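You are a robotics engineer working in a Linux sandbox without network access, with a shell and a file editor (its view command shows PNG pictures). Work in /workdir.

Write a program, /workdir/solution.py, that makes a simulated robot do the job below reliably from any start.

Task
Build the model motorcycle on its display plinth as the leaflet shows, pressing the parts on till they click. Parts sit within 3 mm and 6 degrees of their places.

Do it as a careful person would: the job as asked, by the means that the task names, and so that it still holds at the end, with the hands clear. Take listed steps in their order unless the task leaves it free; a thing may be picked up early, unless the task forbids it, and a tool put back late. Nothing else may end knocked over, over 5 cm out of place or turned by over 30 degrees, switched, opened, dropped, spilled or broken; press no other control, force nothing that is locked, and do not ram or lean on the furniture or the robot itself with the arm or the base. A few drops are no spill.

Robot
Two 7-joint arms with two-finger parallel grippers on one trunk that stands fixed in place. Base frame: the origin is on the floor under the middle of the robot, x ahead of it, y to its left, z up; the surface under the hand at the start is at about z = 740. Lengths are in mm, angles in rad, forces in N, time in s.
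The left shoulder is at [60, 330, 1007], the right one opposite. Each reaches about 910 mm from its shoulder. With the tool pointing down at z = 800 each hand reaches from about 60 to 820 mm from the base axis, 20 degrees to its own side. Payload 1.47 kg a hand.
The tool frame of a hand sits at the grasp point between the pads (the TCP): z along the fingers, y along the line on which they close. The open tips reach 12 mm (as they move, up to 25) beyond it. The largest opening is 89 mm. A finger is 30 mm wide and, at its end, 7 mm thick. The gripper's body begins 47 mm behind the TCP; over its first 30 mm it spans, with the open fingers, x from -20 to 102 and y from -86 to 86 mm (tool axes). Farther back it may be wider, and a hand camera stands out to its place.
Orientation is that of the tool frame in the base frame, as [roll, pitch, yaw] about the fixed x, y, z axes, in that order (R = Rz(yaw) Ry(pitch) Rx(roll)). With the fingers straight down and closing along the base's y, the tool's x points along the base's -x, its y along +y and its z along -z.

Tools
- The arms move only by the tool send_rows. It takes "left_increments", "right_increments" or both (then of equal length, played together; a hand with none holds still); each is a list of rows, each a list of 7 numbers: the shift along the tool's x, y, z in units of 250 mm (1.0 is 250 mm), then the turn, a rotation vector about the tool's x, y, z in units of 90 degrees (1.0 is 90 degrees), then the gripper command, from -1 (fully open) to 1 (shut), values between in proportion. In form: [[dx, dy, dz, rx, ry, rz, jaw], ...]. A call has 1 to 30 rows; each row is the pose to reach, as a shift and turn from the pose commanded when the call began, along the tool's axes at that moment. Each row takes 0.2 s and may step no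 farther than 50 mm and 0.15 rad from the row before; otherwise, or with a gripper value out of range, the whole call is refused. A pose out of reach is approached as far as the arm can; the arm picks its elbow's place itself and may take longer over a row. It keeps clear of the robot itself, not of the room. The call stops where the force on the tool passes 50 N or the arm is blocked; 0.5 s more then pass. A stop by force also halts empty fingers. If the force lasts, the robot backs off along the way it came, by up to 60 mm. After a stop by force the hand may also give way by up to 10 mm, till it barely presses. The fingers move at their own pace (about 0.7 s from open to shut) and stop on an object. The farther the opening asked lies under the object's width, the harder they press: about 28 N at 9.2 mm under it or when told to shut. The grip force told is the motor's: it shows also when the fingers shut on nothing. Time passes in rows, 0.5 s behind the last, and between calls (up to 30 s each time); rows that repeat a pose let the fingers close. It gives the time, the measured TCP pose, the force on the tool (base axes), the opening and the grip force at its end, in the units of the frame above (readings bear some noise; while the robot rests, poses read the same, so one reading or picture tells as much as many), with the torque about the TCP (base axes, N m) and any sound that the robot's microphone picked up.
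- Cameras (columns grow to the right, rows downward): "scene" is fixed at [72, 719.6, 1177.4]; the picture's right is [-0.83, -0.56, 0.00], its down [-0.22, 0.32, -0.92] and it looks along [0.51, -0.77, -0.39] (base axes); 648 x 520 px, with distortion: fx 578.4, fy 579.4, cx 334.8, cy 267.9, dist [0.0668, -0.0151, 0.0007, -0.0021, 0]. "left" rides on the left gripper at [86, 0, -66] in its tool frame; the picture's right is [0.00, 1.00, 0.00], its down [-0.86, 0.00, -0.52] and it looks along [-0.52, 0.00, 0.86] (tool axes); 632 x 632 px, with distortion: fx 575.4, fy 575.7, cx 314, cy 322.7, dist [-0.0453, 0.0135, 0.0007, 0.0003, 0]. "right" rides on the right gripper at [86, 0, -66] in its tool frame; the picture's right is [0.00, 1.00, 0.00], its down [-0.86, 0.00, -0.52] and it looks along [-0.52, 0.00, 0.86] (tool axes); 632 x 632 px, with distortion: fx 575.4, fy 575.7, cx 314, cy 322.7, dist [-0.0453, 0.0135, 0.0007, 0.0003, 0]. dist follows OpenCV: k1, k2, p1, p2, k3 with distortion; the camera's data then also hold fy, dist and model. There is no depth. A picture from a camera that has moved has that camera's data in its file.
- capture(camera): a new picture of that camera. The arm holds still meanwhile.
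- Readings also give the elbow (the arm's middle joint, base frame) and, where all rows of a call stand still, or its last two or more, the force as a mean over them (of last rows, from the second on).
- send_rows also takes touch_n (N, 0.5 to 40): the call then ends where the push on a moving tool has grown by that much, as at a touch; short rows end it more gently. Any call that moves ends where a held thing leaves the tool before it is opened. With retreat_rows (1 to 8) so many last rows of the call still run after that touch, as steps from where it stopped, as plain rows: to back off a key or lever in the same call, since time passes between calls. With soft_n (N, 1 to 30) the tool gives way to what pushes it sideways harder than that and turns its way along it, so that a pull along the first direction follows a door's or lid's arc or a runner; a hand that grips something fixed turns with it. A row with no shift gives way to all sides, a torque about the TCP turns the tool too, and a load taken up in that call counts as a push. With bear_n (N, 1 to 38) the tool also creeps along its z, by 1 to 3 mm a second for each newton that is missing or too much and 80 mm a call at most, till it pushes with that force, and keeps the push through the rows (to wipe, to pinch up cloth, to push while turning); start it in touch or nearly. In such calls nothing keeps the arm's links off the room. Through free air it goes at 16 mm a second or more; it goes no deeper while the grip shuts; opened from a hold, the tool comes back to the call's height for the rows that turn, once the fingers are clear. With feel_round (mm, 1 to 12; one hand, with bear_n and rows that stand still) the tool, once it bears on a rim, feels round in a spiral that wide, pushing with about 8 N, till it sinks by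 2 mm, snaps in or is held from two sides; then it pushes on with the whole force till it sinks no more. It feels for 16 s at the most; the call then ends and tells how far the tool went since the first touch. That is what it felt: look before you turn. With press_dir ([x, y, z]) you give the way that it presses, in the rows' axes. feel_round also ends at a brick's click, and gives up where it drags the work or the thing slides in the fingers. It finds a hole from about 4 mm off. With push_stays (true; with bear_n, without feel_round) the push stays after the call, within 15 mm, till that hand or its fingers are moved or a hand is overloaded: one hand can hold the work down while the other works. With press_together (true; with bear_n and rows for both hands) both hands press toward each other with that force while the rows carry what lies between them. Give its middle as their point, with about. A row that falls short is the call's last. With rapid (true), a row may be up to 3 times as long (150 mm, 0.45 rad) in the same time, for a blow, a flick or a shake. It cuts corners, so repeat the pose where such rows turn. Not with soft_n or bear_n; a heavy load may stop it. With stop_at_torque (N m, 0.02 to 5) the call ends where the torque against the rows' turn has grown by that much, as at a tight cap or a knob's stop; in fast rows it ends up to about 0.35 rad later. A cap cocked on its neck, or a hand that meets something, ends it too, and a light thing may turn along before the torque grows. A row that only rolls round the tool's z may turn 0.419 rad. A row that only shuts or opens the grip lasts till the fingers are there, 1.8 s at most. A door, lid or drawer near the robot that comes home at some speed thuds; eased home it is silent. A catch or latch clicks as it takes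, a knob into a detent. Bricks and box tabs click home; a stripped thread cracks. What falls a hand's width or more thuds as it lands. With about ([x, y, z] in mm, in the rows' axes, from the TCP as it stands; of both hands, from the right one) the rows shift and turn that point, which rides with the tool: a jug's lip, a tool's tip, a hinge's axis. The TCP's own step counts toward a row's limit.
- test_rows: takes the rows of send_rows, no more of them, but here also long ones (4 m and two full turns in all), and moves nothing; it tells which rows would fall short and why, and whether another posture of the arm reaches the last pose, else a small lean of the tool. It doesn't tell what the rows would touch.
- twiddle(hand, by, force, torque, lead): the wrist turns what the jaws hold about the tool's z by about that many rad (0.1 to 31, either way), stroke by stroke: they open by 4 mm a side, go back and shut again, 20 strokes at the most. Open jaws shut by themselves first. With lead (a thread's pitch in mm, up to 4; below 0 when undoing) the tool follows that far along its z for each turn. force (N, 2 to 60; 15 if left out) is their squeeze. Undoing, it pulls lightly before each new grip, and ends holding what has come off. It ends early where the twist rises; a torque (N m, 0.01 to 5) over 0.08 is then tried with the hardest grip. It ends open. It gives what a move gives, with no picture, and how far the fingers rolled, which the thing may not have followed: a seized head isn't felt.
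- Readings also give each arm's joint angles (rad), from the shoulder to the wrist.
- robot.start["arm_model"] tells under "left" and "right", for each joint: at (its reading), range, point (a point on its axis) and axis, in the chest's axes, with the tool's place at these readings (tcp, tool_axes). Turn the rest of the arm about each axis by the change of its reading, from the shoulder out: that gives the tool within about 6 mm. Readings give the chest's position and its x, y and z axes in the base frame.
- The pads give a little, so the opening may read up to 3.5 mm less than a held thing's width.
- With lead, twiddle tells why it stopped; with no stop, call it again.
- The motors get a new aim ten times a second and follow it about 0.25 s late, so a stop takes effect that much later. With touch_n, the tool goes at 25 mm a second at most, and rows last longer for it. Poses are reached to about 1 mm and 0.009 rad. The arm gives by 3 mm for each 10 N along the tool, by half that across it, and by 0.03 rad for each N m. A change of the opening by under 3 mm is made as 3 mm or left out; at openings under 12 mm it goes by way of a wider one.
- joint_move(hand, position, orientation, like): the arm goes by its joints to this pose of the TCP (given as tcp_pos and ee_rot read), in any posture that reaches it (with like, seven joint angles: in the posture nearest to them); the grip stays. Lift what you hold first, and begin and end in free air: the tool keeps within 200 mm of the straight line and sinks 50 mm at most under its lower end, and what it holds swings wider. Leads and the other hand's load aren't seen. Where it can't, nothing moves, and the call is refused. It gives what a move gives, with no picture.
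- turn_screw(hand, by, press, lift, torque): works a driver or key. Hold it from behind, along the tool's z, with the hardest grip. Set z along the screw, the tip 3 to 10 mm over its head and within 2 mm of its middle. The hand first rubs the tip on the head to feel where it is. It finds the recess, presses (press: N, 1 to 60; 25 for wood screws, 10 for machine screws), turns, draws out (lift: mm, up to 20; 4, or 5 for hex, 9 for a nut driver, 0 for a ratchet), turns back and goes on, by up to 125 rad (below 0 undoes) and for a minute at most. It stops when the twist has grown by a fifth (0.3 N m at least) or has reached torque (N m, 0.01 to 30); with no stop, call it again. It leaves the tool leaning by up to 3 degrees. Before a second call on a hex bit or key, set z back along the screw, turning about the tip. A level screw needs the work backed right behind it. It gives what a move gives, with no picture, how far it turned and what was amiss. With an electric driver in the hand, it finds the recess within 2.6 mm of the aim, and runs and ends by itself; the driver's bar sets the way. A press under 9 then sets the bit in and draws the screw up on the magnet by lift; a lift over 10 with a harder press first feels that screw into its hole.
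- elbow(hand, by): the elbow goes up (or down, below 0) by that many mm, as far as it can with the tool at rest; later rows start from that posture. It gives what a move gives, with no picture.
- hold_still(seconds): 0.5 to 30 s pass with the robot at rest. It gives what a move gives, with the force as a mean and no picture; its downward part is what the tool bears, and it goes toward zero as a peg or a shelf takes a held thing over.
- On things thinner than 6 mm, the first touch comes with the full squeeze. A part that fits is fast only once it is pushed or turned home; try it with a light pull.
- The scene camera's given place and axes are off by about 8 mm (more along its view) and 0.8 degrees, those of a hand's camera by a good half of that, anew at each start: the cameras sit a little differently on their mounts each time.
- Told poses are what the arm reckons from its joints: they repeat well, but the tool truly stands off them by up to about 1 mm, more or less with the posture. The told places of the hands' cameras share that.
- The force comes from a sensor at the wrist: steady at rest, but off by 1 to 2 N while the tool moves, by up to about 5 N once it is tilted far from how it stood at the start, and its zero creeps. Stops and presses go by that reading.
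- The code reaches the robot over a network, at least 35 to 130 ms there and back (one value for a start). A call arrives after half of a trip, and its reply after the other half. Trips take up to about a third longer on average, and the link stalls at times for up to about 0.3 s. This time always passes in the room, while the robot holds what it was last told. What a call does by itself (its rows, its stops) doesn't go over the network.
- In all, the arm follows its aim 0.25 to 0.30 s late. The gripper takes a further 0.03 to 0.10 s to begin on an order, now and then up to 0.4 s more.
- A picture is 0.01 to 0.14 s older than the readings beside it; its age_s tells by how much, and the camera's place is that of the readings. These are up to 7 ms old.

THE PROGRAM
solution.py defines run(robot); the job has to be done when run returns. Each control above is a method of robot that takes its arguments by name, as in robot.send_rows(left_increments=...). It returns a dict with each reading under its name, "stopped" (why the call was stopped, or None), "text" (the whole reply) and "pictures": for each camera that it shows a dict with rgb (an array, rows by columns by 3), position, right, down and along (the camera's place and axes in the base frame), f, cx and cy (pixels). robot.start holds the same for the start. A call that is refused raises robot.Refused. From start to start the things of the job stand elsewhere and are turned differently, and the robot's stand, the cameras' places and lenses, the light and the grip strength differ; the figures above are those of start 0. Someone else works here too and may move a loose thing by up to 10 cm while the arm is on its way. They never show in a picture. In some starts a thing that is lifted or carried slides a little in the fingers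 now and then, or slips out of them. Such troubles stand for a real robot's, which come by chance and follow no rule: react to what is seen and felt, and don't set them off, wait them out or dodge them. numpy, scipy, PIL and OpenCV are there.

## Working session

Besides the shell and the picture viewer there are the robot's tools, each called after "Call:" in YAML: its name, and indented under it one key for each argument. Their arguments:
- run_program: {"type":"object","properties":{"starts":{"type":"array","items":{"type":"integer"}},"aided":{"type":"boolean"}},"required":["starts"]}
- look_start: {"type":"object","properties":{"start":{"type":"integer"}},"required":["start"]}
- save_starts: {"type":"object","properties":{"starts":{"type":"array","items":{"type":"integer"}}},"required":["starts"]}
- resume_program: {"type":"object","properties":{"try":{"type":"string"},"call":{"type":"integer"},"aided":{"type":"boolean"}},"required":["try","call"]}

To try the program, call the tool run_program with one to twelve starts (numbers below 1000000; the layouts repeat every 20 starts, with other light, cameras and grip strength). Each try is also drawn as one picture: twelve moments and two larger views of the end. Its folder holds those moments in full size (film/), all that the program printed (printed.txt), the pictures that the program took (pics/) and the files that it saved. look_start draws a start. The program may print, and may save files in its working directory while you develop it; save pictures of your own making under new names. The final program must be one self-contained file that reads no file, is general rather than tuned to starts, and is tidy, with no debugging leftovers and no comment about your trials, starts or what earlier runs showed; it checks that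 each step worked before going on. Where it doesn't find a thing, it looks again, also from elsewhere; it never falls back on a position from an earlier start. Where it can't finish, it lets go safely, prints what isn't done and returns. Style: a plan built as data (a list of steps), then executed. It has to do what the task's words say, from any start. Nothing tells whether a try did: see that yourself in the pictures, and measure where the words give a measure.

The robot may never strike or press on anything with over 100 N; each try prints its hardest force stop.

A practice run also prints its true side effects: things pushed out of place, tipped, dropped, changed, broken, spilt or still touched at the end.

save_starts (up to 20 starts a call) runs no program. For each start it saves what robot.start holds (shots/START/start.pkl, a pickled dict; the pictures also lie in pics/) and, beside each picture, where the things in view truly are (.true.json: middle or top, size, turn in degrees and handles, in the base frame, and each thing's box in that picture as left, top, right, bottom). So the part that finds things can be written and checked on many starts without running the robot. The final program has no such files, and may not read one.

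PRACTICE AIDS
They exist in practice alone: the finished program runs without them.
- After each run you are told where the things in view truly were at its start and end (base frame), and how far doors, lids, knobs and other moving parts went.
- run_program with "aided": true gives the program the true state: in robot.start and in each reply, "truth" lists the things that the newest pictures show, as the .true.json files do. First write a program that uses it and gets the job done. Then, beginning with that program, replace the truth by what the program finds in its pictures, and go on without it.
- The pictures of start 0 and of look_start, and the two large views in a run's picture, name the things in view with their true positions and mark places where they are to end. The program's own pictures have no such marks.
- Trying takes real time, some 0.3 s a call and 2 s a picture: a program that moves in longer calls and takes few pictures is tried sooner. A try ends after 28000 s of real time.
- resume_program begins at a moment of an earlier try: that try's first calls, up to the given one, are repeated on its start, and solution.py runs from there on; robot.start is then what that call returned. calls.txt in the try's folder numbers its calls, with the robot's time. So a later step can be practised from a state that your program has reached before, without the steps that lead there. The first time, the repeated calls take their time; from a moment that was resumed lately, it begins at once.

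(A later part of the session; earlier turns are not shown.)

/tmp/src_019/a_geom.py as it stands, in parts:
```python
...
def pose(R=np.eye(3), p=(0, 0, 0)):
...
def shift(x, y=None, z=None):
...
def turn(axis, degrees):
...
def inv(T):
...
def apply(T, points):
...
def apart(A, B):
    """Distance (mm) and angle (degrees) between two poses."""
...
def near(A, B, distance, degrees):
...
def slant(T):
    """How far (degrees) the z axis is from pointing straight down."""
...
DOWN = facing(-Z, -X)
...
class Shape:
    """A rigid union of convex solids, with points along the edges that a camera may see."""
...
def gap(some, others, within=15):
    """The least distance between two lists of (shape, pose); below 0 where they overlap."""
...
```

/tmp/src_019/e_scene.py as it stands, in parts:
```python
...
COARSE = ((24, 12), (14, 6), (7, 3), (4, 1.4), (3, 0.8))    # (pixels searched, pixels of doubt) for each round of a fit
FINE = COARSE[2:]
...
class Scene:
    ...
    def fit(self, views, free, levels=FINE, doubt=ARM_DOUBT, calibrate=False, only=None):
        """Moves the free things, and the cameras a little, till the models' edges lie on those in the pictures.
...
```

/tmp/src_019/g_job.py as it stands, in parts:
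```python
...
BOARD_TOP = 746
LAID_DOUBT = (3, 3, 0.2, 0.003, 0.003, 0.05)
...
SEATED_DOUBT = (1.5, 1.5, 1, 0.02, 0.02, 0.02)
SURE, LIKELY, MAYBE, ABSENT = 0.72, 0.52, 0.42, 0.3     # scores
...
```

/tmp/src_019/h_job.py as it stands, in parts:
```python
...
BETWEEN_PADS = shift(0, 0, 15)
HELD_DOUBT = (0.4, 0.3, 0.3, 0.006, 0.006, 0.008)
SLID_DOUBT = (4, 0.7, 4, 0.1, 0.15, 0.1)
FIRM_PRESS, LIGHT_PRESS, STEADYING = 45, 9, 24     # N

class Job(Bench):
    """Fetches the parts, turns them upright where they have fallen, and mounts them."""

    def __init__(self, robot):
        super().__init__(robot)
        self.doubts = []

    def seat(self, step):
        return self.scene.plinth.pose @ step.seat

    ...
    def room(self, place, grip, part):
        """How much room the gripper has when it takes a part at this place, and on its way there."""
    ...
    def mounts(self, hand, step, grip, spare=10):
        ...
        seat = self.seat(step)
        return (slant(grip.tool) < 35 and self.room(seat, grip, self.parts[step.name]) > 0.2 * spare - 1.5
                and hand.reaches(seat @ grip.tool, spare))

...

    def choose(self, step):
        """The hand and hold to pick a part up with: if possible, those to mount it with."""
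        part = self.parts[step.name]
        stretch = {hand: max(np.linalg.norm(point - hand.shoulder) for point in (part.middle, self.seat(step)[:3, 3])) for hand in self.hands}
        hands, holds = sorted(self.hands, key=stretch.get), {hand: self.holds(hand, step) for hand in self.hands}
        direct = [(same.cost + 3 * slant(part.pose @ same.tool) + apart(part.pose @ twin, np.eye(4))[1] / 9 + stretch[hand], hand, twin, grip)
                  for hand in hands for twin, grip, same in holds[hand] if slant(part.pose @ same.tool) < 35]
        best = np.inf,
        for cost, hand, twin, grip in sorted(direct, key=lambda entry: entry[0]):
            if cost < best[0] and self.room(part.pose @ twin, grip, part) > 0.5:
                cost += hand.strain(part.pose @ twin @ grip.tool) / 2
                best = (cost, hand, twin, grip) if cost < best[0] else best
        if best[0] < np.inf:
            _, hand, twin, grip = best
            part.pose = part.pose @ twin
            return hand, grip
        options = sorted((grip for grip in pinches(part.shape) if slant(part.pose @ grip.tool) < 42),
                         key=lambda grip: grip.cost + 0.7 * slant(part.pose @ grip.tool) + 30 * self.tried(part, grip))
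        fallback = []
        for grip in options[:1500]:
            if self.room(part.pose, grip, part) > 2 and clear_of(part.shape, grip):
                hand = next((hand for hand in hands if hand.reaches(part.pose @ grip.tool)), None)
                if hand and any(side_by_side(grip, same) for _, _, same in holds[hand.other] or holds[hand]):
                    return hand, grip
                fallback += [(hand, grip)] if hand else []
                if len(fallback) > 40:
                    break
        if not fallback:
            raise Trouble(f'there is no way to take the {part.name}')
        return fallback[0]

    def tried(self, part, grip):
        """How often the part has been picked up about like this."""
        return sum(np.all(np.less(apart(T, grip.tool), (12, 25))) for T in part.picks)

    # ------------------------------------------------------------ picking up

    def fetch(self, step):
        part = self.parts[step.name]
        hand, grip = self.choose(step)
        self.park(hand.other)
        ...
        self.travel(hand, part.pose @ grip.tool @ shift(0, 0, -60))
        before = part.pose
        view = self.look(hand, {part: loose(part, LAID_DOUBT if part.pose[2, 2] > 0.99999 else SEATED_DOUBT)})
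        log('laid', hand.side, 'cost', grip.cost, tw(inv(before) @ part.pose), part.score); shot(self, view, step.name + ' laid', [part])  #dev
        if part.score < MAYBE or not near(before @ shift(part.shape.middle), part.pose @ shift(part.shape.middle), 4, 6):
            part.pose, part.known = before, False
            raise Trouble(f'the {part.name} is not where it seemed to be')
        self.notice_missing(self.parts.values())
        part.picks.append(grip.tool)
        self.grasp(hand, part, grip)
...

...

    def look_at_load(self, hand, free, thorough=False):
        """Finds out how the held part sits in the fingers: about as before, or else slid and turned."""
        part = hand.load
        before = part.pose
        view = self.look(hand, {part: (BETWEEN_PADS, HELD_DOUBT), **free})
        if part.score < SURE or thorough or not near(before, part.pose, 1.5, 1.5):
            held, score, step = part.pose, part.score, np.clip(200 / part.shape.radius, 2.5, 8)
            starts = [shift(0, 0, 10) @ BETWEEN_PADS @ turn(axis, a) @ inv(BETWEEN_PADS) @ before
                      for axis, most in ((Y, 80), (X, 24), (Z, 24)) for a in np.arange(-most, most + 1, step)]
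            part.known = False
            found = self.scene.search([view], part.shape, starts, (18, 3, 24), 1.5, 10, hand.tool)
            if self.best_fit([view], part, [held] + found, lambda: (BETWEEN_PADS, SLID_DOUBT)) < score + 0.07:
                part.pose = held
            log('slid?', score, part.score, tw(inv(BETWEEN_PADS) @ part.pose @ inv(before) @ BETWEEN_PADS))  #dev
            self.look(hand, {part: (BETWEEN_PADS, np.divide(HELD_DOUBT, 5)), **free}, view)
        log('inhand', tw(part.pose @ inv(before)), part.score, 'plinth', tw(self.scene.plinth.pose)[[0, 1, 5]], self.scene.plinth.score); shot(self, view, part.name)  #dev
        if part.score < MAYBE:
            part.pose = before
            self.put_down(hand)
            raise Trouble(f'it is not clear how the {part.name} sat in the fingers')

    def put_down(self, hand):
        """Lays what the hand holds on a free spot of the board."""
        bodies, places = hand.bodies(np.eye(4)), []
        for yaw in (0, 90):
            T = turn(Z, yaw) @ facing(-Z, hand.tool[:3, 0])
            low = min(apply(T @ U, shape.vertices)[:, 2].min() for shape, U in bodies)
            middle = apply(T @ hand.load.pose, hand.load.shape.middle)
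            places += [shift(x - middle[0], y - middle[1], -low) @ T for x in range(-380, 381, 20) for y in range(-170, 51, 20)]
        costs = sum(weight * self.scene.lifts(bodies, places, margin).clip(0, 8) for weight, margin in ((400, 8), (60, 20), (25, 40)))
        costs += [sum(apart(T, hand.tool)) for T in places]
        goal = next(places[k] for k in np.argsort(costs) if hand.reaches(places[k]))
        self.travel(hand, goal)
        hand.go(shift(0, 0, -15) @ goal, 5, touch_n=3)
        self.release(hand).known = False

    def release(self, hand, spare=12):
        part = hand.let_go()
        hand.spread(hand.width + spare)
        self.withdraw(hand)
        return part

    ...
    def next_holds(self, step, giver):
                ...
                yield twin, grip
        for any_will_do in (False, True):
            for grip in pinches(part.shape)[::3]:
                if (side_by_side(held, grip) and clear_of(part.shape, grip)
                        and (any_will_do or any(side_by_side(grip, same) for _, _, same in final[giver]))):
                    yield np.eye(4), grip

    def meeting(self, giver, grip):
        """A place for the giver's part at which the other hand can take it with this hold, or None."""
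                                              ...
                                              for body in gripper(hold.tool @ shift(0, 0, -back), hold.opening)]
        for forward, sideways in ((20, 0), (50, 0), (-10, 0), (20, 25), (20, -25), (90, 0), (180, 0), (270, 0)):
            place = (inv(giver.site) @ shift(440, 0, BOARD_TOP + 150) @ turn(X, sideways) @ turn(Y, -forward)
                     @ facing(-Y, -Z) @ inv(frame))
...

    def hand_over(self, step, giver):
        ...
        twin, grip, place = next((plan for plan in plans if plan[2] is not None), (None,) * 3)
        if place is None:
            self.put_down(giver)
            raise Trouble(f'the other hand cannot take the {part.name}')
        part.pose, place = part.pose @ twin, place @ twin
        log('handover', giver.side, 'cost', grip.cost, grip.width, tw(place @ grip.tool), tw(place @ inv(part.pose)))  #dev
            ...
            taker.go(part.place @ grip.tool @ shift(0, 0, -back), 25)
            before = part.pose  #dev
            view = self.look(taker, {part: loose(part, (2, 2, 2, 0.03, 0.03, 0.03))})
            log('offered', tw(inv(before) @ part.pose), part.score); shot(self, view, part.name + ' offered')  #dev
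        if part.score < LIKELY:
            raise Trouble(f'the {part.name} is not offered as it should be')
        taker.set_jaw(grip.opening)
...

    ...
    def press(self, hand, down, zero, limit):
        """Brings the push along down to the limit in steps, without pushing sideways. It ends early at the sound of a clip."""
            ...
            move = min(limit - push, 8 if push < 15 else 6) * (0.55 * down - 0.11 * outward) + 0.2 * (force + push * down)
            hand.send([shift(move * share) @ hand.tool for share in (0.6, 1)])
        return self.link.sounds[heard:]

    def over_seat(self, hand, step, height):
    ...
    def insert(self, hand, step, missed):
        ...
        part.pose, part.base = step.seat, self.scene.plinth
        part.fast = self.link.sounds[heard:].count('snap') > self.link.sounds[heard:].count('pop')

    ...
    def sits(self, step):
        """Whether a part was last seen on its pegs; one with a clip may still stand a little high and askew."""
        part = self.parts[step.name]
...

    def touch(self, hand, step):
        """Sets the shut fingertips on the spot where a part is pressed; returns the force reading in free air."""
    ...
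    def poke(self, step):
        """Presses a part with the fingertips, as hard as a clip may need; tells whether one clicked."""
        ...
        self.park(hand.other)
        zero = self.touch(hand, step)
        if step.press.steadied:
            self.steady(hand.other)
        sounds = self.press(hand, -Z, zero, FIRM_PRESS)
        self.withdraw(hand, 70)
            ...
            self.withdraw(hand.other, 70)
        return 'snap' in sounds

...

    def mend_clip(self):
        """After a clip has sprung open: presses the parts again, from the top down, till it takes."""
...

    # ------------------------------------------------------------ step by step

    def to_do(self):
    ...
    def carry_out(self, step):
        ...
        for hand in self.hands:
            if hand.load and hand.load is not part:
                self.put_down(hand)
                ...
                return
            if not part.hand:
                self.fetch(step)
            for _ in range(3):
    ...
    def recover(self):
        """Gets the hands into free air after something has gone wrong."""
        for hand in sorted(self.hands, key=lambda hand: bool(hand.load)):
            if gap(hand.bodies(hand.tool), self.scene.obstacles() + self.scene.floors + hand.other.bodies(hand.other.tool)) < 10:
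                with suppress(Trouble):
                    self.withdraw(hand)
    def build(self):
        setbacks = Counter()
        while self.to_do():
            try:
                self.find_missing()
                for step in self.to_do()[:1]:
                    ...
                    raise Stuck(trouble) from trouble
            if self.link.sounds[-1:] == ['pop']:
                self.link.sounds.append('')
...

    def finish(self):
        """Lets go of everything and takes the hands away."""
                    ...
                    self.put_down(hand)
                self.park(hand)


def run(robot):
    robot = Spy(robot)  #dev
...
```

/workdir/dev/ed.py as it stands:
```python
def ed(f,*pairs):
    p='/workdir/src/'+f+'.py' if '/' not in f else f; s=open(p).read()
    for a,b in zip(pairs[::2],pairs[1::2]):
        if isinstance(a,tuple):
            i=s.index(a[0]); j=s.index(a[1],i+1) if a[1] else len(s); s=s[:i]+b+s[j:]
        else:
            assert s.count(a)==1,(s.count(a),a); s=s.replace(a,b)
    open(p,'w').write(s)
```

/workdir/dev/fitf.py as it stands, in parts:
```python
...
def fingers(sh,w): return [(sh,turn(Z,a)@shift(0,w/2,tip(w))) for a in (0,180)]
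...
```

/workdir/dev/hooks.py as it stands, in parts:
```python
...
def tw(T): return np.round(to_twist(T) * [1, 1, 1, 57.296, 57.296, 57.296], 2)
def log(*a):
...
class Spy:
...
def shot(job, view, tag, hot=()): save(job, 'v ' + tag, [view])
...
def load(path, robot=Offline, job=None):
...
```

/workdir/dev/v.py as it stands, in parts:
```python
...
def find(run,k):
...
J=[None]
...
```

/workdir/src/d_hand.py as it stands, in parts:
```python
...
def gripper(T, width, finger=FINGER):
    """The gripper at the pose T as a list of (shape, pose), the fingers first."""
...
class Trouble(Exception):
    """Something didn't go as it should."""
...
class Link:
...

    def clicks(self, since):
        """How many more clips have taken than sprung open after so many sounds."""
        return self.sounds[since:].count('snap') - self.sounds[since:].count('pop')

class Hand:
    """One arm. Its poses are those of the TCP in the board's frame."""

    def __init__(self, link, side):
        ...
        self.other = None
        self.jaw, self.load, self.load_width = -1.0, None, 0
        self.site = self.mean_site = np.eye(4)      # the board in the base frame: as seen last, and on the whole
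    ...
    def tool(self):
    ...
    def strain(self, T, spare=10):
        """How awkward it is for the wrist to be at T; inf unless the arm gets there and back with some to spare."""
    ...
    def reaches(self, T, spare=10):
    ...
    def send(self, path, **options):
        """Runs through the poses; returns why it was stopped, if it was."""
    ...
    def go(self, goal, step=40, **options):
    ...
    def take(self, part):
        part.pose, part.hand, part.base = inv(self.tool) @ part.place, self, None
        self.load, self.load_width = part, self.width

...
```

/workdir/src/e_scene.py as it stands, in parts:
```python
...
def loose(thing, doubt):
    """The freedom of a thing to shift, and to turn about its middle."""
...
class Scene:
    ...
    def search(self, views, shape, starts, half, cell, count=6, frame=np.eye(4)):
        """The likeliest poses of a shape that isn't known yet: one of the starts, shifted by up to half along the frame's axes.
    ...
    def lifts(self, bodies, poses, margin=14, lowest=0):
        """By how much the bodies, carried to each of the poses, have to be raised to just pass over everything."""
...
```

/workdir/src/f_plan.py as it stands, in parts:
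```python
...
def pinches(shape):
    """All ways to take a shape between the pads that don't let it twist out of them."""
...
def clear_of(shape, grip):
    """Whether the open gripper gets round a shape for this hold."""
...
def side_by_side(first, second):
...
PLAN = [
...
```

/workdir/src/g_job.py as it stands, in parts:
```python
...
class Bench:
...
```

```bash
cd /workdir/dev; cat > t.py <<'E'
from v import *
import lib
run='019_start0'
for k in (2,3,4):
    J[0],vs=load(find(run,k),job=J[0]); job=J[0]; p=job.parts['front cylinder']; job.parts['rear cylinder'].known=False
    job.recognise(vs,p,p.middle+(5,-4,0),14 if k==4 else 140,False); print(k,p.seen)
lib.log=lambda *a:0
for run in ['019_start%d'%n for n in (0,2,3,7,8,19)]+['018_start%d'%n for n in (1,6,11)]:
    print(run)
    job,vs=load(find(run,1),job=J[0]); job.scene.fit(vs,{},FINE[-1:]); print('  survey',{p.name:round(float(p.score),2) for p in job.parts.values() if p.score<0.7 or p.finned})
    for f in sorted(glob.glob(f'../runs/{run}/s*_v_*cylinder*.pkl')):
        job,(v,)=load(f,job=J[0]); p=job.parts['rear cylinder' if 'rear' in f else 'front cylinder']; P=p.pose; M=shift(p.shape.middle)
        if 'offered' in f or 'found' in f: continue
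        job.scene.fit([v],{p:(BETWEEN_PADS,HELD_DOUBT) if p.hand else loose(p,LAID_DOUBT if 'laid' in f else SEATED_DOUBT)},COARSE[1:],only=[p])
        s=f'  {os.path.basename(f)[:-4]:30} {p.score:.2f} {p.seen} {tw(inv(P@M)@p.pose@M)[:5]}'
        if p.hand:
            e=p.evidence; job.best_fit([v],p,[p.pose],lambda:(BETWEEN_PADS,SLID_DOUBT)); s+=f' -> {p.score:.2f} {p.evidence/e:.2f} {tw(inv(P@M)@p.pose@M)[:5]}'
        print(s)
E
python t.py
```

```text
45 0s recognise front cylinder 140 False 150 0.83 [ 184.98 -172.06   19.57] [0.01 0.01 1.  ]
2 365
54 0s recognise front cylinder 140 False 150 0.67 [ 187.57 -171.97   19.07] [ 0.15  0.03 -0.99]
3 446
63 0s recognise front cylinder 14 False 150 0.8 [ 184.98 -172.35   20.01] [0.01 0.01 1.  ]
4 1056
019_start0
  survey {'rear cylinder': 0.03, 'front cylinder': 0.8}
  s029_v_rear_cylinder_laid      0.84 742 [-0.13 -0.11  1.7  -0.09 -0.18]
  s030_v_rear_cylinder           0.90 1043 [ 0.89  0.03  0.58 -0.05 -1.12] -> 0.90 1.01 [ 1.32  0.17  0.87 -0.1  -0.97]
  s031_v_rear_cylinder           0.90 1045 [ 0.61  0.    0.48 -0.17 -1.05] -> 0.91 1.01 [ 0.92  0.1   0.68 -0.21 -0.97]
  s034_v_rear_cylinder           0.82 373 [ 0.09 -0.03 -0.05  0.    0.03] -> 0.81 1.00 [ 0.08 -0.04 -0.1   0.03  0.06]
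  s037_v_rear_cylinder           0.71 1080 [-0.47 -0.58 -0.15 -0.1  -0.11] -> 0.75 1.12 [-0.38 -0.66 -0.33 -0.87  2.32]
  s040_v_rear_cylinder           0.85 314 [-0.27 -0.11 -0.29  0.12 -0.28] -> 0.86 1.02 [-0.39 -0.12 -0.61  0.13 -0.44]
  s043_v_rear_cylinder           0.92 973 [ 0.12 -0.33  0.46  0.35 -0.41] -> 0.93 1.01 [ 0.02 -1.31  1.53 -0.46 -0.62]
019_start2
  survey {'rear cylinder': 0.88, 'front cylinder': 0.84, 'fork': 0.18}
  s023_v_rear_cylinder_laid      0.70 241 [-0.18  0.09 -0.   -0.02  0.07]
  s024_v_rear_cylinder           0.87 800 [-0.04  0.13  0.26  0.07  0.44] -> 0.88 1.02 [-0.11  0.11  0.32  0.06  0.57]
  s025_v_rear_cylinder           0.86 770 [-0.29  0.03  0.46  0.07  0.81] -> 0.87 1.03 [-0.49  0.04  0.68  0.14  0.94]
  s026_v_rear_cylinder           0.87 765 [-0.18  0.01  0.34  0.1   0.87] -> 0.87 1.04 [-0.27  0.01  0.41  0.16  1.05]
  s027_v_rear_cylinder_after     0.81 257 [ 0.56  0.   -0.53  0.01 -0.47]
  s029_v_front_cylinder_laid     0.65 242 [ 0.06 -0.   -0.03 -0.03  0.04]
  s030_v_front_cylinder          0.88 808 [ 0.12 -0.11  0.15 -0.18  0.41] -> 0.88 1.01 [ 0.12 -0.14  0.14 -0.32  0.51]
  s031_v_front_cylinder          0.87 815 [ 0.25 -0.13  0.13 -0.2   0.19] -> 0.87 1.01 [ 0.27 -0.14  0.09 -0.32  0.26]
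  s032_v_front_cylinder          0.87 801 [ 0.14 -0.14  0.15 -0.41  0.38] -> 0.88 1.02 [ 0.2  -0.17  0.07 -0.64  0.46]
  s033_v_front_cylinder_after    0.75 253 [-0.35  0.04 -0.02  0.19  1.57]
019_start3
  survey {'rear cylinder': 0.86, 'front cylinder': 0.82}
  s020_v_rear_cylinder_laid      0.66 244 [ 0.21 -0.03 -0.04 -0.02  0.03]
  s021_v_rear_cylinder           0.85 939 [-0.26 -0.14  0.45 -0.07  0.66] -> 0.85 1.00 [-0.43 -0.16  0.63 -0.1   0.72]
  s022_v_rear_cylinder           0.85 942 [-0.33 -0.17  0.45 -0.14  0.93] -> 0.85 1.00 [-0.54 -0.19  0.69 -0.22  0.99]
  s023_v_rear_cylinder           0.85 932 [-0.47 -0.15  0.56 -0.23  0.99] -> 0.86 1.02 [-0.63 -0.18  0.75 -0.35  1.05]
  s024_v_rear_cylinder_after     0.80 268 [ 0.44 -0.05 -0.48 -0.26 -0.19]
  s026_v_front_cylinder_laid     0.65 252 [ 0.21 -0.02 -0.06  0.01  0.03]
  s027_v_front_cylinder          0.86 944 [ 0.28 -0.    0.19 -0.05  0.08] -> 0.86 1.00 [ 0.28 -0.    0.19 -0.02  0.08]
  s028_v_front_cylinder          0.88 951 [ 0.35 -0.02  0.14  0.    0.  ] -> 0.87 0.99 [ 0.37 -0.01  0.13  0.05  0.  ]
  s029_v_front_cylinder          0.86 945 [ 0.42  0.02  0.08  0.02 -0.02] -> 0.87 1.01 [0.49 0.03 0.   0.03 0.01]
  s030_v_front_cylinder_after    0.75 259 [-0.3   0.01 -0.02  0.21  1.31]
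019_start7
  survey {'rear cylinder': 0.86, 'front cylinder': 0.81, 'fork': 0.27}
  s023_v_rear_cylinder_laid      0.72 248 [-0.31  0.05  0.01  0.01  0.1 ]
  s024_v_rear_cylinder           0.90 877 [ 0.12 -0.03  0.19  0.07  0.26] -> 0.89 1.00 [ 0.09 -0.03  0.22  0.1   0.31]
  s025_v_rear_cylinder           0.88 863 [-0.19 -0.03  0.36  0.06  0.73] -> 0.89 1.02 [-0.29 -0.03  0.46  0.04  0.83]
  s026_v_rear_cylinder           0.88 857 [-0.2   0.04  0.4   0.1   0.74] -> 0.88 1.01 [-0.32  0.05  0.52  0.15  0.83]
  s027_v_rear_cylinder_after     0.82 256 [ 0.23 -0.06 -0.3  -0.18  0.23]
  s029_v_front_cylinder_laid     0.68 248 [-1.06 -0.18  0.01  0.02 -0.02]
  s030_v_front_cylinder          0.88 877 [ 0.04 -0.02  0.27  0.12  0.31] -> 0.88 1.00 [-0.02 -0.    0.34  0.16  0.35]
  s031_v_front_cylinder          0.89 883 [ 0.27 -0.01  0.17  0.08  0.08] -> 0.89 1.00 [ 0.27 -0.    0.17  0.15  0.1 ]
  s032_v_front_cylinder          0.87 884 [0.31 0.04 0.14 0.15 0.06] -> 0.87 1.01 [0.34 0.05 0.09 0.21 0.09]
  s033_v_front_cylinder_after    0.79 253 [-0.06 -0.02 -0.15  0.03  0.57]
019_start8
  survey {'rear cylinder': 0.82, 'front cylinder': 0.77, 'backbone': 0.15, 'lamp': 0.69}
  s023_v_rear_cylinder_laid      0.66 240 [1.15 0.01 0.   0.01 0.07]
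  s024_v_rear_cylinder           0.86 918 [-0.02  0.03  0.28  0.04 -0.52] -> 0.86 1.00 [ 0.02  0.02  0.33  0.02 -0.57]
  s025_v_rear_cylinder           0.83 921 [ 0.11 -0.09  0.34 -0.04 -0.57] -> 0.83 1.00 [ 0.21 -0.1   0.44 -0.09 -0.66]
  s026_v_rear_cylinder           0.84 911 [ 0.21 -0.08  0.33 -0.18 -0.8 ] -> 0.83 1.00 [ 0.3  -0.08  0.41 -0.25 -0.92]
  s027_v_rear_cylinder_after     0.71 245 [-0.01  0.05 -0.16  0.2  -0.53]
  s029_v_front_cylinder_laid     0.62 257 [ 0.24 -0.01 -0.05 -0.03  0.02]
  s030_v_front_cylinder          0.81 813 [ 0.15 -0.01  0.16  0.02  0.37] -> 0.82 1.02 [ 0.14 -0.01  0.16  0.01  0.44]
  s031_v_front_cylinder          0.82 821 [ 0.31 -0.09  0.12 -0.18  0.11] -> 0.82 1.00 [ 0.33 -0.09  0.1  -0.19  0.12]
  s032_v_front_cylinder          0.80 805 [ 0.21 -0.09  0.12 -0.23  0.31] -> 0.81 1.03 [ 0.21 -0.13  0.1  -0.44  0.39]
  s033_v_front_cylinder_after    0.67 263 [-0.4   0.06  0.07  0.3   1.5 ]
019_start19
  survey {'rear cylinder': 0.89, 'front cylinder': 0.87, 'saddle': 0.16}
  s023_v_rear_cylinder_laid      0.73 250 [ 0.11 -0.   -0.03 -0.    0.09]
  s024_v_rear_cylinder           0.87 876 [ 0.39  0.06  0.01 -0.13  0.07] -> 0.87 1.00 [ 0.46  0.05 -0.08 -0.16  0.11]
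  s025_v_rear_cylinder           0.88 868 [ 0.19 -0.04  0.22 -0.06  0.21] -> 0.88 1.00 [ 0.14 -0.05  0.27 -0.12  0.21]
  s026_v_rear_cylinder           0.88 851 [-0.06 -0.01  0.28 -0.03  0.63] -> 0.88 1.01 [-0.16 -0.01  0.39 -0.06  0.68]
  s027_v_rear_cylinder_after     0.81 257 [ 0.29  0.01 -0.36  0.07  0.17]
  s029_v_front_cylinder_laid     0.79 248 [ 0.32 -0.01 -0.07  0.03 -0.01]
  s030_v_front_cylinder          0.89 899 [ 0.21 -0.07  0.19 -0.    0.21] -> 0.88 1.00 [ 0.19 -0.07  0.21 -0.    0.24]
  s031_v_front_cylinder          0.89 902 [ 0.32 -0.08  0.12 -0.18  0.09] -> 0.89 1.01 [ 0.32 -0.08  0.12 -0.21  0.11]
  s032_v_front_cylinder          0.89 899 [ 0.28 -0.08  0.12 -0.27  0.16] -> 0.89 1.01 [ 0.29 -0.09  0.11 -0.37  0.18]
  s033_v_front_cylinder_after    0.76 251 [-0.35 -0.12 -0.01 -0.3   1.55]
018_start1
  survey {'rear cylinder': 0.88, 'front cylinder': 0.82}
  s017_v_rear_cylinder_laid      0.73 253 [ 0.33 -0.04 -0.06 -0.   -0.01]
  s018_v_rear_cylinder           0.79 599 [-0.15  0.    0.3  -0.03  0.69] -> 0.83 1.15 [-1.07  0.05  0.89  0.02  2.21]
  s019_v_rear_cylinder           0.80 601 [-0.19 -0.03  0.31 -0.1   0.81] -> 0.84 1.18 [-1.2  -0.07  0.93 -0.38  2.53]
  s020_v_rear_cylinder           0.79 587 [-0.18 -0.03  0.3   0.04  0.79] -> 0.83 1.16 [-1.05  0.05  0.84  0.22  2.29]
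  s021_v_rear_cylinder           0.80 585 [-0.16 -0.09  0.28 -0.09  0.79] -> 0.84 1.16 [-1.11 -0.16  0.87 -0.52  2.4 ]
  s022_v_rear_cylinder_after     0.80 260 [ 0.12  0.09 -0.22  0.43  0.33]
  s024_v_front_cylinder_laid     0.72 254 [ 0.25 -0.01 -0.04 -0.    0.01]
  s025_v_front_cylinder          0.87 750 [ 0.48 -0.06 -0.07 -0.01  0.05] -> 0.87 1.01 [ 0.57 -0.08 -0.2  -0.09  0.1 ]
  s026_v_front_cylinder          0.85 712 [ 0.04 -0.07  0.16 -0.25  0.65] -> 0.86 1.04 [-0.01 -0.09  0.17 -0.35  0.84]
  s027_v_front_cylinder_after    0.77 257 [-0.29  0.03 -0.15  0.32  1.37]
018_start6
  survey {'wide wheel': 0.15, 'rear cylinder': 0.84, 'front cylinder': 0.82, 'narrow wheel': 0.2}
  s024_v_rear_cylinder_laid      0.69 240 [ 0.38  0.   -0.06 -0.01  0.  ]
  s025_v_rear_cylinder           0.82 792 [-0.33  0.14  0.45 -0.05  0.91] -> 0.84 1.07 [-0.87  0.36  0.96  0.69  1.32]
  s026_v_rear_cylinder           0.79 703 [-0.08 -0.02  0.24  0.09  0.64] -> 0.80 1.08 [-0.45  0.04  0.47  0.39  1.25]
  s027_v_rear_cylinder           0.78 671 [-0.06  0.    0.19  0.12  0.66] -> 0.80 1.12 [-0.52  0.13  0.49  0.65  1.35]
  s028_v_rear_cylinder           0.79 685 [-0.09 -0.04  0.2   0.14  0.71] -> 0.82 1.12 [-0.8  -0.03  0.64  0.27  1.83]
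  s029_v_rear_cylinder_after     0.77 251 [-0.11  0.14  0.15  0.7   0.45]
  s031_v_front_cylinder_laid     0.65 242 [ 0.4  -0.04 -0.07  0.02 -0.01]
  s032_v_front_cylinder          0.86 840 [ 0.46 -0.   -0.01 -0.    0.  ] -> 0.87 1.01 [ 0.58 -0.01 -0.15 -0.01  0.06]
  s033_v_front_cylinder          0.85 842 [ 0.46 -0.04 -0.02 -0.01  0.03] -> 0.86 1.02 [ 0.59 -0.05 -0.2  -0.01  0.12]
  s034_v_front_cylinder_after    0.75 244 [-0.41 -0.04  0.07 -0.12  1.41]
018_start11
  survey {'rear cylinder': 0.76, 'front cylinder': 0.76}
  s017_v_rear_cylinder_laid      0.62 252 [ 0.35  0.01 -0.06 -0.01 -0.01]
  s018_v_rear_cylinder           0.81 943 [-0.25 -0.02  0.35 -0.04  1.1 ] -> 0.82 1.01 [-0.3  -0.03  0.38 -0.09  1.25]
  s019_v_rear_cylinder           0.77 845 [ 0.05 -0.01  0.24  0.05  0.44] -> 0.77 1.02 [-0.14 -0.03  0.36  0.01  0.7 ]
  s020_v_rear_cylinder           0.74 767 [-0.05  0.01  0.28  0.01  0.43] -> 0.74 1.03 [-0.28  0.07  0.46  0.22  0.71]
  s021_v_rear_cylinder           0.74 750 [-0.14 -0.03  0.31 -0.04  0.52] -> 0.75 1.05 [-0.41  0.02  0.53  0.19  0.84]
  s022_v_rear_cylinder_after     0.72 270 [-0.54  0.09  0.51  0.65  1.4 ]
  s024_v_front_cylinder_laid     0.63 255 [ 0.3   0.01 -0.05  0.05 -0.01]
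  s025_v_front_cylinder          0.81 949 [ 0.52 -0.1   0.01  0.03 -0.09] -> 0.81 1.00 [ 0.56 -0.09 -0.03  0.03 -0.07]
  s026_v_front_cylinder          0.81 944 [-0.19  0.1   0.31  0.43  0.89] -> 0.81 1.01 [-0.28  0.12  0.38  0.6   1.03]
  s027_v_front_cylinder_after    0.68 260 [-0.28 -0.02 -0.01 -0.11  1.09]
```

```bash
cd /workdir/dev; cat > e.py <<'E'
from ed import ed
ed('h_job',
 "        return (slant(grip.tool) < 35 and self.room(seat, grip, self.parts[step.name]) > 0.2 * spare - 1.5\n                and hand.reaches(seat @ grip.tool, spare))",
 "        return (slant(grip.tool) < 8 + max(27, *(slant(known.tool) for known in step.grips))\n                and self.room(seat, grip, self.parts[step.name]) > 0.2 * spare - 1.5 and hand.reaches(seat @ grip.tool, spare))",
 ("    def choose(self, step):", "    # ------------------------------------------------------------ picking up"),
 '''    def choose(self, step):
        """The hand and hold to pick a part up with: if possible, those to mount it with."""
        part, holds, options = self.parts[step.name], {hand: self.holds(hand, step) for hand in self.hands}, []
        for hand in self.hands:
            stretch = max(np.linalg.norm(point - hand.shoulder) for point in (part.middle, self.seat(step)[:3, 3]))
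            options += [(same.cost + stretch + 3 * slant(part.pose @ same.tool) + apart(part.pose @ twin, np.eye(4))[1] / 9
                         + 60 * self.tried(part, hand, grip), hand, twin, grip)
                        for twin, grip, same in holds[hand] if slant(part.pose @ same.tool) < 35]
        best = np.inf,
        for cost, hand, twin, grip in sorted(options, key=lambda entry: entry[0]):
            if cost < best[0] and self.room(part.pose @ twin, grip, part) > 0.5:
                cost += hand.strain(part.pose @ twin @ grip.tool) / 2
                best = (cost, hand, twin, grip) if cost < best[0] else best
        if best[0] == np.inf:
            return self.choose_pinch(part, holds)
        _, hand, twin, grip = best
        part.pose = part.pose @ twin
        return hand, grip

    def choose_pinch(self, part, holds):
        """The hand and hold to pick a fallen part up with: if possible, so that the other hand can take it with one of the holds."""
        part.pose = min((part.pose @ twin for twin in part.twins), key=lambda T: abs(T[2, 1]))
        hands = sorted(self.hands, key=lambda hand: np.linalg.norm(part.middle - hand.shoulder) / 4
                       + min((same.cost for _, _, same in holds[hand.other]), default=999))
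        options = {}
        for grip in sorted(pinches(part.shape), key=lambda grip: grip.cost + 0.7 * slant(part.pose @ grip.tool)):
            if slant(part.pose @ grip.tool) < 42:
                options.setdefault(tuple(np.round(grip.tool[:3] / (0.1, 0.1, 0.1, 7)).flat), grip)
        fallback = []
        for grip in sorted(options.values(), key=lambda grip: sum(self.tried(part, hand, grip) for hand in hands))[:1200]:
            if len(fallback) < 80 and self.room(part.pose, grip, part) > 2 and clear_of(part.shape, grip):
                able = [hand for hand in hands if hand.reaches(part.pose @ grip.tool)]
                if able and any(side_by_side(grip, same) for _, _, same in holds[able[0].other] or holds[able[0]]):
                    return able[0], grip
                fallback += [(hand, grip) for hand in able[:1]]
        if not fallback:
            part.known = False
            raise Trouble(f'there is no way to take the {part.name}')
        return fallback[0]

    def tried(self, part, hand, grip):
        """How often the hand has picked the part up about like this."""
        return sum(by is hand and near(T, grip.tool, 12, 25) for by, T in part.picks)

''',
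 "part.picks.append(grip.tool)", "part.picks.append((hand, grip.tool))",
 ("    def look_at_load(self", "    def release(self"),
 '''    def look_at_load(self, hand, free, thorough=False):
        """Finds out how the held part sits in the fingers."""
        part = hand.load
        before = part.pose
        view = self.look(hand, {part: (BETWEEN_PADS, HELD_DOUBT), **free})
        if part.score < SURE or thorough or part.finned or not near(before, part.pose, 1.5, 1.5):
            self.find_slide(view, part, before)
            self.look(hand, {part: (BETWEEN_PADS, np.divide(HELD_DOUBT, 5)), **free}, view)
        log('inhand', tw(part.pose @ inv(before)), part.score, 'plinth', tw(self.scene.plinth.pose)[[0, 1, 5]], self.scene.plinth.score); shot(self, view, part.name)  #dev
        if part.score < MAYBE:
            part.pose, hand.setbacks = before, PATIENCE
            raise Trouble(f'it is not clear how the {part.name} sits in the fingers')

    def find_slide(self, view, part, before):
        """Moves a held part to where it has slid and turned between the pads, if the picture clearly shows that it has."""
        held, evidence, step = part.pose, part.evidence, np.clip(200 / part.shape.radius, 2.5, 8)
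        starts = [shift(0, 0, 10) @ BETWEEN_PADS @ turn(axis, a) @ inv(BETWEEN_PADS) @ before
                  for axis, most in ((Y, 80), (X, 24), (Z, 24)) for a in np.arange(-most, most + 1, step)]
        part.known = False
        found = self.scene.search([view], part.shape, starts, (18, 3, 24), 1.5, 10, part.hand.tool)
        merit = self.best_fit([view], part, [held] + found, lambda: (BETWEEN_PADS, SLID_DOUBT))
        log('slid?', evidence, merit / evidence, part.score, tw(inv(BETWEEN_PADS) @ part.pose @ inv(before) @ BETWEEN_PADS))  #dev
        if merit < (1.1 if part.finned else 1.25) * evidence:
            part.pose = held

    def put_down(self, hand):
        """Lays what the hand holds on a free spot of the board, as nearly upright as it can rest."""
        part, bodies, places = hand.load, hand.bodies(np.eye(4)), []

        def lowest(T, some):
            return min(apply(T @ U, shape.vertices)[:, 2].min() for shape, U in some)

        rests = [R @ inv(pose(part.pose[:3, :3])) for R in sorted(part.shape.rests([np.eye(4)]), key=lambda R: -R[2, 2])]
        tilt = next((T for T in rests if slant(T) < 42 and lowest(T, bodies) > lowest(T, bodies[-1:]) - 2), DOWN)
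        turns = sorted((turn(Z, yaw) @ tilt for yaw in range(0, 360, 45)), key=lambda T: apart(T, hand.tool)[1])
        for T in turns[:5]:
            middle, low = apply(T @ part.pose, part.shape.middle), lowest(T, bodies)
            places += [shift(x - middle[0], y - middle[1], -low) @ T for x in range(-360, 361, 24) for y in range(-170, 51, 22)]
        costs = sum(weight * self.scene.lifts(bodies, places, margin).clip(0, 8) for weight, margin in ((400, 8), (60, 20), (25, 40)))
        costs += [sum(apart(T, hand.tool)) for T in places]
        goal = next((places[k] for k in np.argsort(costs) if hand.reaches(places[k])), places[costs.argmin()])
        log('put down', part.name, tw(goal), slant(goal))  #dev
        self.park(hand.other)
        self.travel(hand, goal)
        hand.go(shift(0, 0, -15) @ goal, 5, touch_n=3)
        self.release(hand).known = False

''',
 ("        for any_will_do in", "    def meeting"),
 '''        for grip in pinches(part.shape)[::3]:
            if side_by_side(held, grip) and clear_of(part.shape, grip) and any(side_by_side(grip, same) for _, _, same in final[giver]):
                yield np.eye(4), grip

''',
 "        for forward, sideways in ((20, 0), (50, 0), (-10, 0), (20, 25), (20, -25), (90, 0), (180, 0), (270, 0)):\n            place = (inv(giver.site) @ shift(440, 0, BOARD_TOP + 150)",
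 "        ahead = apply(giver.site, self.scene.board.middle)[0].clip(420, 520)\n        for forward, sideways in ((20, 0), (50, 0), (-10, 0), (20, 25), (20, -25), (90, 0), (180, 0), (270, 0)):\n            place = (inv(giver.site) @ shift(ahead, 0, BOARD_TOP + 150)",
 ("        if place is None:\n            self.put_down(giver)", "        part.pose, place = part.pose @ twin"),
 '''        if place is None:
            giver.setbacks = PATIENCE
            raise Trouble(f'the other hand cannot take the {part.name}')
''',
 ("            before = part.pose  #dev\n            view = self.look(taker", "        if part.score < LIKELY:\n            raise Trouble(f'the {part.name} is not offered"),
 '''            before = part.pose
            view = self.look(taker, {part: loose(part, OFFERED_DOUBT)})
            if part.score < SURE:
                self.find_slide(view, part, before)
                self.look(taker, {part: loose(part, OFFERED_DOUBT)}, view)
            log('offered', tw(inv(before) @ part.pose), part.score); shot(self, view, part.name + ' offered')  #dev
''',
 "        if part.score < LIKELY:\n            raise Trouble(f'the {part.name} is not offered as it should be')",
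 "        if part.score < LIKELY or gap(gripper(part.place @ grip.tool, grip.opening), gripper(giver.tool, giver.width)) < 0:\n            raise Trouble(f'the {part.name} is not offered as it should be')",
 "FIRM_PRESS, LIGHT_PRESS", "OFFERED_DOUBT = (2, 2, 2, 0.03, 0.03, 0.03)\nPATIENCE = 3                                       # setbacks with one hold before the part is laid down\nFIRM_PRESS, LIGHT_PRESS",
 "            hand.send([shift(move * share) @ hand.tool for share in (0.6, 1)])\n        return self.link.sounds[heard:]\n", "            hand.send([shift(move * share) @ hand.tool for share in (0.6, 1)])\n",
 "        part.fast = self.link.sounds[heard:].count('snap') > self.link.sounds[heard:].count('pop')", "        part.fast = bool(step.press) and 'snap' in self.link.sounds[heard:]",
 ("        part = self.parts[step.name]\n        middle = shift(part.shape.middle)", "    def touch("),
 '''        part = self.parts[step.name]
        middle = shift(part.shape.middle)
        leeway = (4.5, 9) if step.press and not part.pokes else (2.8, 9 if len(step.twins) > 2 else 6)
        return any(near(self.seat(step) @ middle, part.place @ twin @ middle, *leeway) for twin in step.twins)

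''',
 "one with a clip may still stand a little high and askew.", "till it is pressed, one with a clip may stand a little high and askew.",
 "        zero = self.touch(hand, step)\n        if step.press.steadied:", "        heard, zero = len(self.link.sounds), self.touch(hand, step)\n        if step.press.steadied:",
 "        sounds = self.press(hand, -Z, zero, FIRM_PRESS)", "        self.press(hand, -Z, zero, FIRM_PRESS)",
 "        return 'snap' in sounds", "        return 'snap' in self.link.sounds[heard:]",
 ("    def mend_clip(self):", "    # ------------------------------------------------------------ step by step"),
 '''    def open_clips(self):
        """How many clips were heard to spring open and not to take again."""
        return sum(part.fast for part in self.parts.values()) - self.link.sounds.count('snap') + self.link.sounds.count('pop')

    def mend_clips(self):
        """Presses the parts again, from the top down, till the clips that sprang open have taken."""
        for step in reversed(PLAN):
            if self.parts[step.name].fast and self.open_clips() > 0:
                with suppress(Trouble):
                    self.poke(step)

''',
 ("            if hand.load and hand.load is not part:", "            if not part.hand:\n                self.fetch"),
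 '''            if hand.load and (hand.load is not part or hand.setbacks >= PATIENCE):
                self.put_down(hand)
                return
        if not part.base:
''',
 "        while self.to_do():\n            try:", "        while self.to_do():\n            heard = len(self.link.sounds)\n            try:",
 ("            if self.link.sounds[-1:] == ['pop']:", "    def finish"), "            if 'pop' in self.link.sounds[heard:]:\n                self.mend_clips()\n\n",
 "        for hand in sorted(self.hands, key=lambda hand: bool(hand.load)):\n            if gap(", "        for hand in sorted(self.hands, key=lambda hand: bool(hand.load)):\n            hand.setbacks += 1\n            if gap(",
 ("    def __init__(self, robot):\n        super()", "    def seat("), "",
 ("def run(robot):", None),
 '''    def shortfalls(self):
        return ([f'the {step.name} is not on' if not part.base else f'the {step.name} was not heard to click'
                 for step, part in zip(PLAN, self.parts.values()) if not part.base or step.press and not part.fast]
                + ['a clip sprang open and was not heard to take again'] * self.open_clips())


def run(robot):
    robot = Spy(robot)  #dev
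    job, reasons = Job(robot), []
    try:
        job.survey()
        job.build()
    except (Trouble, Stuck) as trouble:
        reasons.append(str(trouble))
    job.finish()
    reasons += job.shortfalls()
    log('END', job.link.sounds, job.open_clips(), reasons)  #dev
    print('Not done: ' + '; '.join(reasons) if reasons else 'The motorcycle is built.')
''',
 "                self.park(hand)\n\n\n    def shortfalls", "                self.park(hand)\n\n    def shortfalls")
ed('d_hand', ("\n    def clicks(self", "\n\nclass Hand"), "",
 "self.jaw, self.load, self.load_width = -1.0, None, 0", "self.jaw, self.load, self.load_width, self.setbacks = -1.0, None, 0, 0",
 "        self.load, self.load_width = part, self.width", "        self.load, self.load_width, self.setbacks = part, self.width, 0")
E
python e.py; sed -n '/def to_do/,$p' ../src/h_job.py
```

```text
    def to_do(self):
        return [step for step, part in zip(PLAN, self.parts.values())
                if not part.base or step.press and not part.fast and part.pokes < 3]

    def carry_out(self, step):
        part = self.parts[step.name]
        for hand in self.hands:
            if hand.load and (hand.load is not part or hand.setbacks >= PATIENCE):
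                self.put_down(hand)
                return
        if not part.base:
            if not part.hand:
                self.fetch(step)
            for _ in range(3):
                if not self.mounts(part.hand, step, self.hold_of(part.hand), 0):
                    self.hand_over(step, part.hand)
            hand = part.hand
            self.park(hand.other)
            self.align(hand, step, part.misses > 0)
            self.insert(hand, step, part.misses > 0)
            self.inspect(hand, step)
        if step.press and not part.fast:
            self.click_home(step)

    def find_missing(self):
        """Finds what isn't known; a part that turns out to be on its pegs counts as put there."""
        for thing in sorted(self.scene.things, key=lambda thing: -thing.shape.radius):
            if not thing.known:
                self.locate(thing)
        for step, part in zip(PLAN, self.parts.values()):
            if not part.hand and not part.base and self.sits(step):
                part.pose, part.base = step.seat, self.scene.plinth

    def recover(self):
        """Gets the hands into free air after something has gone wrong."""
        for hand in sorted(self.hands, key=lambda hand: bool(hand.load)):
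            hand.setbacks += 1
            if gap(hand.bodies(hand.tool), self.scene.obstacles() + self.scene.floors + hand.other.bodies(hand.other.tool)) < 10:
                with suppress(Trouble):
                    self.withdraw(hand)

    def build(self):
        setbacks = Counter()
        while self.to_do():
            heard = len(self.link.sounds)
            try:
                self.find_missing()
                for step in self.to_do()[:1]:
                    log('#####', step.name, setbacks[step.name])  #dev
                    self.carry_out(step)
                    save(self, step.name)  #dev
            except Trouble as trouble:
                log('TROUBLE', trouble)  #dev
                self.recover()
                setbacks.update(step.name for step in self.to_do()[:1])
                if max(setbacks.values(), default=0) > 9:
                    raise Stuck(trouble) from trouble
            if 'pop' in self.link.sounds[heard:]:
                self.mend_clips()

    def finish(self):
        """Lets go of everything and takes the hands away."""
        for hand in sorted(self.hands, key=lambda hand: bool(hand.load)):
            with suppress(Trouble):
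                if hand.load:
                    self.put_down(hand)
                self.park(hand)

    def shortfalls(self):
        return ([f'the {step.name} is not on' if not part.base else f'the {step.name} was not heard to click'
                 for step, part in zip(PLAN, self.parts.values()) if not part.base or step.press and not part.fast]
                + ['a clip sprang open and was not heard to take again'] * self.open_clips())


def run(robot):
    robot = Spy(robot)  #dev
    job, reasons = Job(robot), []
    try:
        job.survey()
        job.build()
    except (Trouble, Stuck) as trouble:
        reasons.append(str(trouble))
    job.finish()
    reasons += job.shortfalls()
    log('END', job.link.sounds, job.open_clips(), reasons)  #dev
    print('Not done: ' + '; '.join(reasons) if reasons else 'The motorcycle is built.')
```

```bash
cd /workdir/dev; cat > t2.py <<'E'
from lib import *
for s in PLAN:
    sh=Shape(s.solids); t=time.time(); r=sh.rests(s.twins); 
    print(s.name,[tuple(np.round(R[2,:3],2).tolist()) for R in r],len(sh.rests([np.eye(4)])),round(time.time()-t,2))
E
python t2.py; (python mock.py 0 1 2 3 > /tmp/m0.txt &  python mock2.py 1 'rear cylinder' 'front cylinder' lamp; wait; cat /tmp/m0.txt)
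```

```text
wide wheel [(-0.15, -0.98, 0.15), (-0.44, 0.0, 0.9)] 30 0.15
frame [(0.0, 0.0, 1.0), (-0.06, 0.95, -0.3), (0.06, -0.99, -0.1), (0.14, -0.91, 0.4), (0.11, -0.42, -0.9), (0.15, 0.0, -0.99)] 6 0.04
engine [(0.0, 0.0, 1.0), (0.03, 1.0, 0.01), (0.0, 0.95, 0.3), (0.0, -1.0, 0.0), (-0.02, -0.9, 0.44), (-0.02, -0.89, -0.46), (0.07, -0.67, -0.74), (0.07, 0.67, -0.74), (0.39, 0.0, -0.92), (-1.0, 0.0, 0.01), (1.0, 0.0, 0.0)] 11 0.06
rear cylinder [(-0.99, 0.13, 0.09), (0.0, 0.0, -1.0), (0.0, 0.0, 1.0), (0.18, 0.44, -0.88)] 37 0.1
front cylinder [(-0.99, 0.13, 0.09), (0.0, 0.0, -1.0), (0.0, 0.0, 1.0), (0.18, 0.44, -0.88)] 37 0.1
exhaust [(0.0, 1.0, 0.0), (0.11, -0.99, 0.06), (0.0, 0.0, 1.0), (0.38, -0.24, -0.89)] 4 0.03
backbone [(-0.02, 1.0, -0.0), (-0.02, -1.0, -0.0), (-0.15, 0.0, 0.99), (0.2, -0.75, -0.63), (0.2, 0.75, -0.63), (-0.14, 0.52, 0.84), (-0.14, -0.52, 0.84), (0.28, 0.49, -0.83), (0.28, -0.49, -0.83), (0.31, 0.08, -0.95), (-0.94, 0.0, -0.34)] 11 0.03
fender [(0.08, 0.79, -0.61), (0.08, -0.79, -0.61), (0.11, -0.58, -0.81), (0.11, 0.58, -0.81), (0.47, 0.2, -0.86), (0.47, -0.2, -0.86), (-0.02, 0.0, 1.0)] 7 0.05
saddle [(0.0, 0.0, -1.0), (0.0, 0.0, 1.0), (-0.52, 0.85, 0.0), (-0.52, -0.85, 0.0)] 4 0.04
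tank [(0.05, 0.0, -1.0), (0.0, 0.0, 1.0)] 2 0.08
narrow wheel [(-0.06, -0.97, 0.22), (0.32, 0.0, 0.95)] 30 0.15
fork [(-0.15, 0.99, -0.08), (-0.15, -0.99, -0.08), (-0.57, 0.0, -0.82), (-0.52, -0.52, -0.68), (-0.52, 0.52, -0.68), (0.88, 0.0, 0.47), (0.66, 0.66, 0.38), (0.66, -0.66, 0.38), (-0.77, 0.0, 0.64)] 9 0.03
lamp [(0.38, 0.91, 0.18), (0.38, -0.91, 0.18), (0.74, 0.66, 0.1), (0.74, -0.66, 0.1), (0.38, 0.92, -0.12), (0.38, -0.92, -0.12), (0.09, 0.94, 0.34), (0.09, -0.94, 0.34), (0.91, 0.4, 0.11), (0.91, -0.4, 0.11), (-1.0, 0.0, 0.0), (0.74, -0.62, -0.26), (0.74, 0.62, -0.26), (0.91, -0.39, -0.16), (0.91, 0.39, -0.16), (0.38, -0.73, -0.56), (0.38, 0.73, -0.56), (0.98, 0.0, 0.21), (-0.97, 0.15, 0.2), (-0.97, -0.15, 0.2), (0.74, -0.41, -0.53), (0.74, 0.41, -0.53), (0.91, -0.16, -0.39), (0.91, 0.16, -0.39), (0.74, -0.09, -0.67), (0.38, -0.35, -0.86), (0.38, 0.35, -0.86), (0.0, 0.0, 1.0)] 28 0.07
handlebar [(-0.96, 0.0, -0.27), (0.66, 0.0, 0.75), (0.75, 0.0, -0.66), (0.0, 0.0, -1.0)] 4 0.03
right pannier [(0.0, 1.0, 0.0), (0.0, 0.0, 1.0), (0.0, 0.26, -0.97), (0.0, 0.0, -1.0), (1.0, 0.0, 0.01), (0.97, 0.26, 0.01), (0.97, -0.26, 0.01)] 12 0.05
left pannier [(0.0, 1.0, 0.0), (0.0, 0.0, 1.0), (0.0, 0.26, -0.97), (0.0, 0.0, -1.0), (1.0, 0.0, 0.01), (0.97, 0.26, 0.01), (0.97, -0.26, 0.01)] 12 0.05
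pillion pad [(0.0, 0.0, 1.0), (0.0, 0.0, -1.0), (0.0, -0.97, -0.26), (0.0, -1.0, 0.0), (-1.0, 0.0, 0.0)] 8 0.05
layout 0 [655.01   2.67 -84.  ]
    rear cylinder laid left cost 68.0Traceback (most recent call last):
  File "/workdir/dev/mock2.py", line 27, in <module>
    trial(int(rng.integers(20)),name,k,int(rng.uniform(0,360)),xy)
    ~~~~~^^^^^^^^^^^^^^^^^^^^^^^^^^^^^^^^^^^^^^^^^^^^^^^^^^^^^^^^^
  File "/workdir/dev/mock2.py", line 18, in trial
    try: job.carry_out(s); r='ok'
         ~~~~~~~~~~~~~^^^
  File "/workdir/src/h_job.py", line 404, in carry_out
    self.fetch(step)
    ~~~~~~~~~~^^^^^^
  File "/workdir/src/h_job.py", line 107, in fetch
    self.look_at_load(hand, {})
    ~~~~~~~~~~~~~~~~~^^^^^^^^^^
  File "/workdir/src/h_job.py", line 125, in look_at_load
    self.find_slide(view, part, before)
    ~~~~~~~~~~~~~~~^^^^^^^^^^^^^^^^^^^^
  File "/workdir/src/h_job.py", line 138, in find_slide
    found = self.scene.search([view], part.shape, starts, (18, 3, 24), 1.5, 10, part.hand.tool)
  File "/workdir/src/e_scene.py", line 156, in search
    back = inv(camera(view)) @ frame
               ~~~~~~^^^^^^
  File "/workdir/src/e_scene.py", line 54, in camera
    return inv(view.hand.mean_site) @ view.told @ view.error @ view.hand.mount
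               ^^^^^^^^^
AttributeError: 'NoneType' object has no attribute 'hand'
Traceback (most recent call last):
  File "/workdir/dev/mock.py", line 72, in <module>
    try: job.carry_out(s)
         ~~~~~~~~~~~~~^^^
  File "/workdir/src/h_job.py", line 404, in carry_out
    self.fetch(step)
    ~~~~~~~~~~^^^^^^
  File "/workdir/src/h_job.py", line 107, in fetch
    self.look_at_load(hand, {})
    ~~~~~~~~~~~~~~~~~^^^^^^^^^^
  File "/workdir/src/h_job.py", line 125, in look_at_load
    self.find_slide(view, part, before)
    ~~~~~~~~~~~~~~~^^^^^^^^^^^^^^^^^^^^
  File "/workdir/src/h_job.py", line 138, in find_slide
    found = self.scene.search([view], part.shape, starts, (18, 3, 24), 1.5, 10, part.hand.tool)
  File "/workdir/src/e_scene.py", line 156, in search
    back = inv(camera(view)) @ frame
               ~~~~~~^^^^^^
  File "/workdir/src/e_scene.py", line 54, in camera
    return inv(view.hand.mean_site) @ view.told @ view.error @ view.hand.mount
               ^^^^^^^^^
AttributeError: 'NoneType' object has no attribute 'hand'
```

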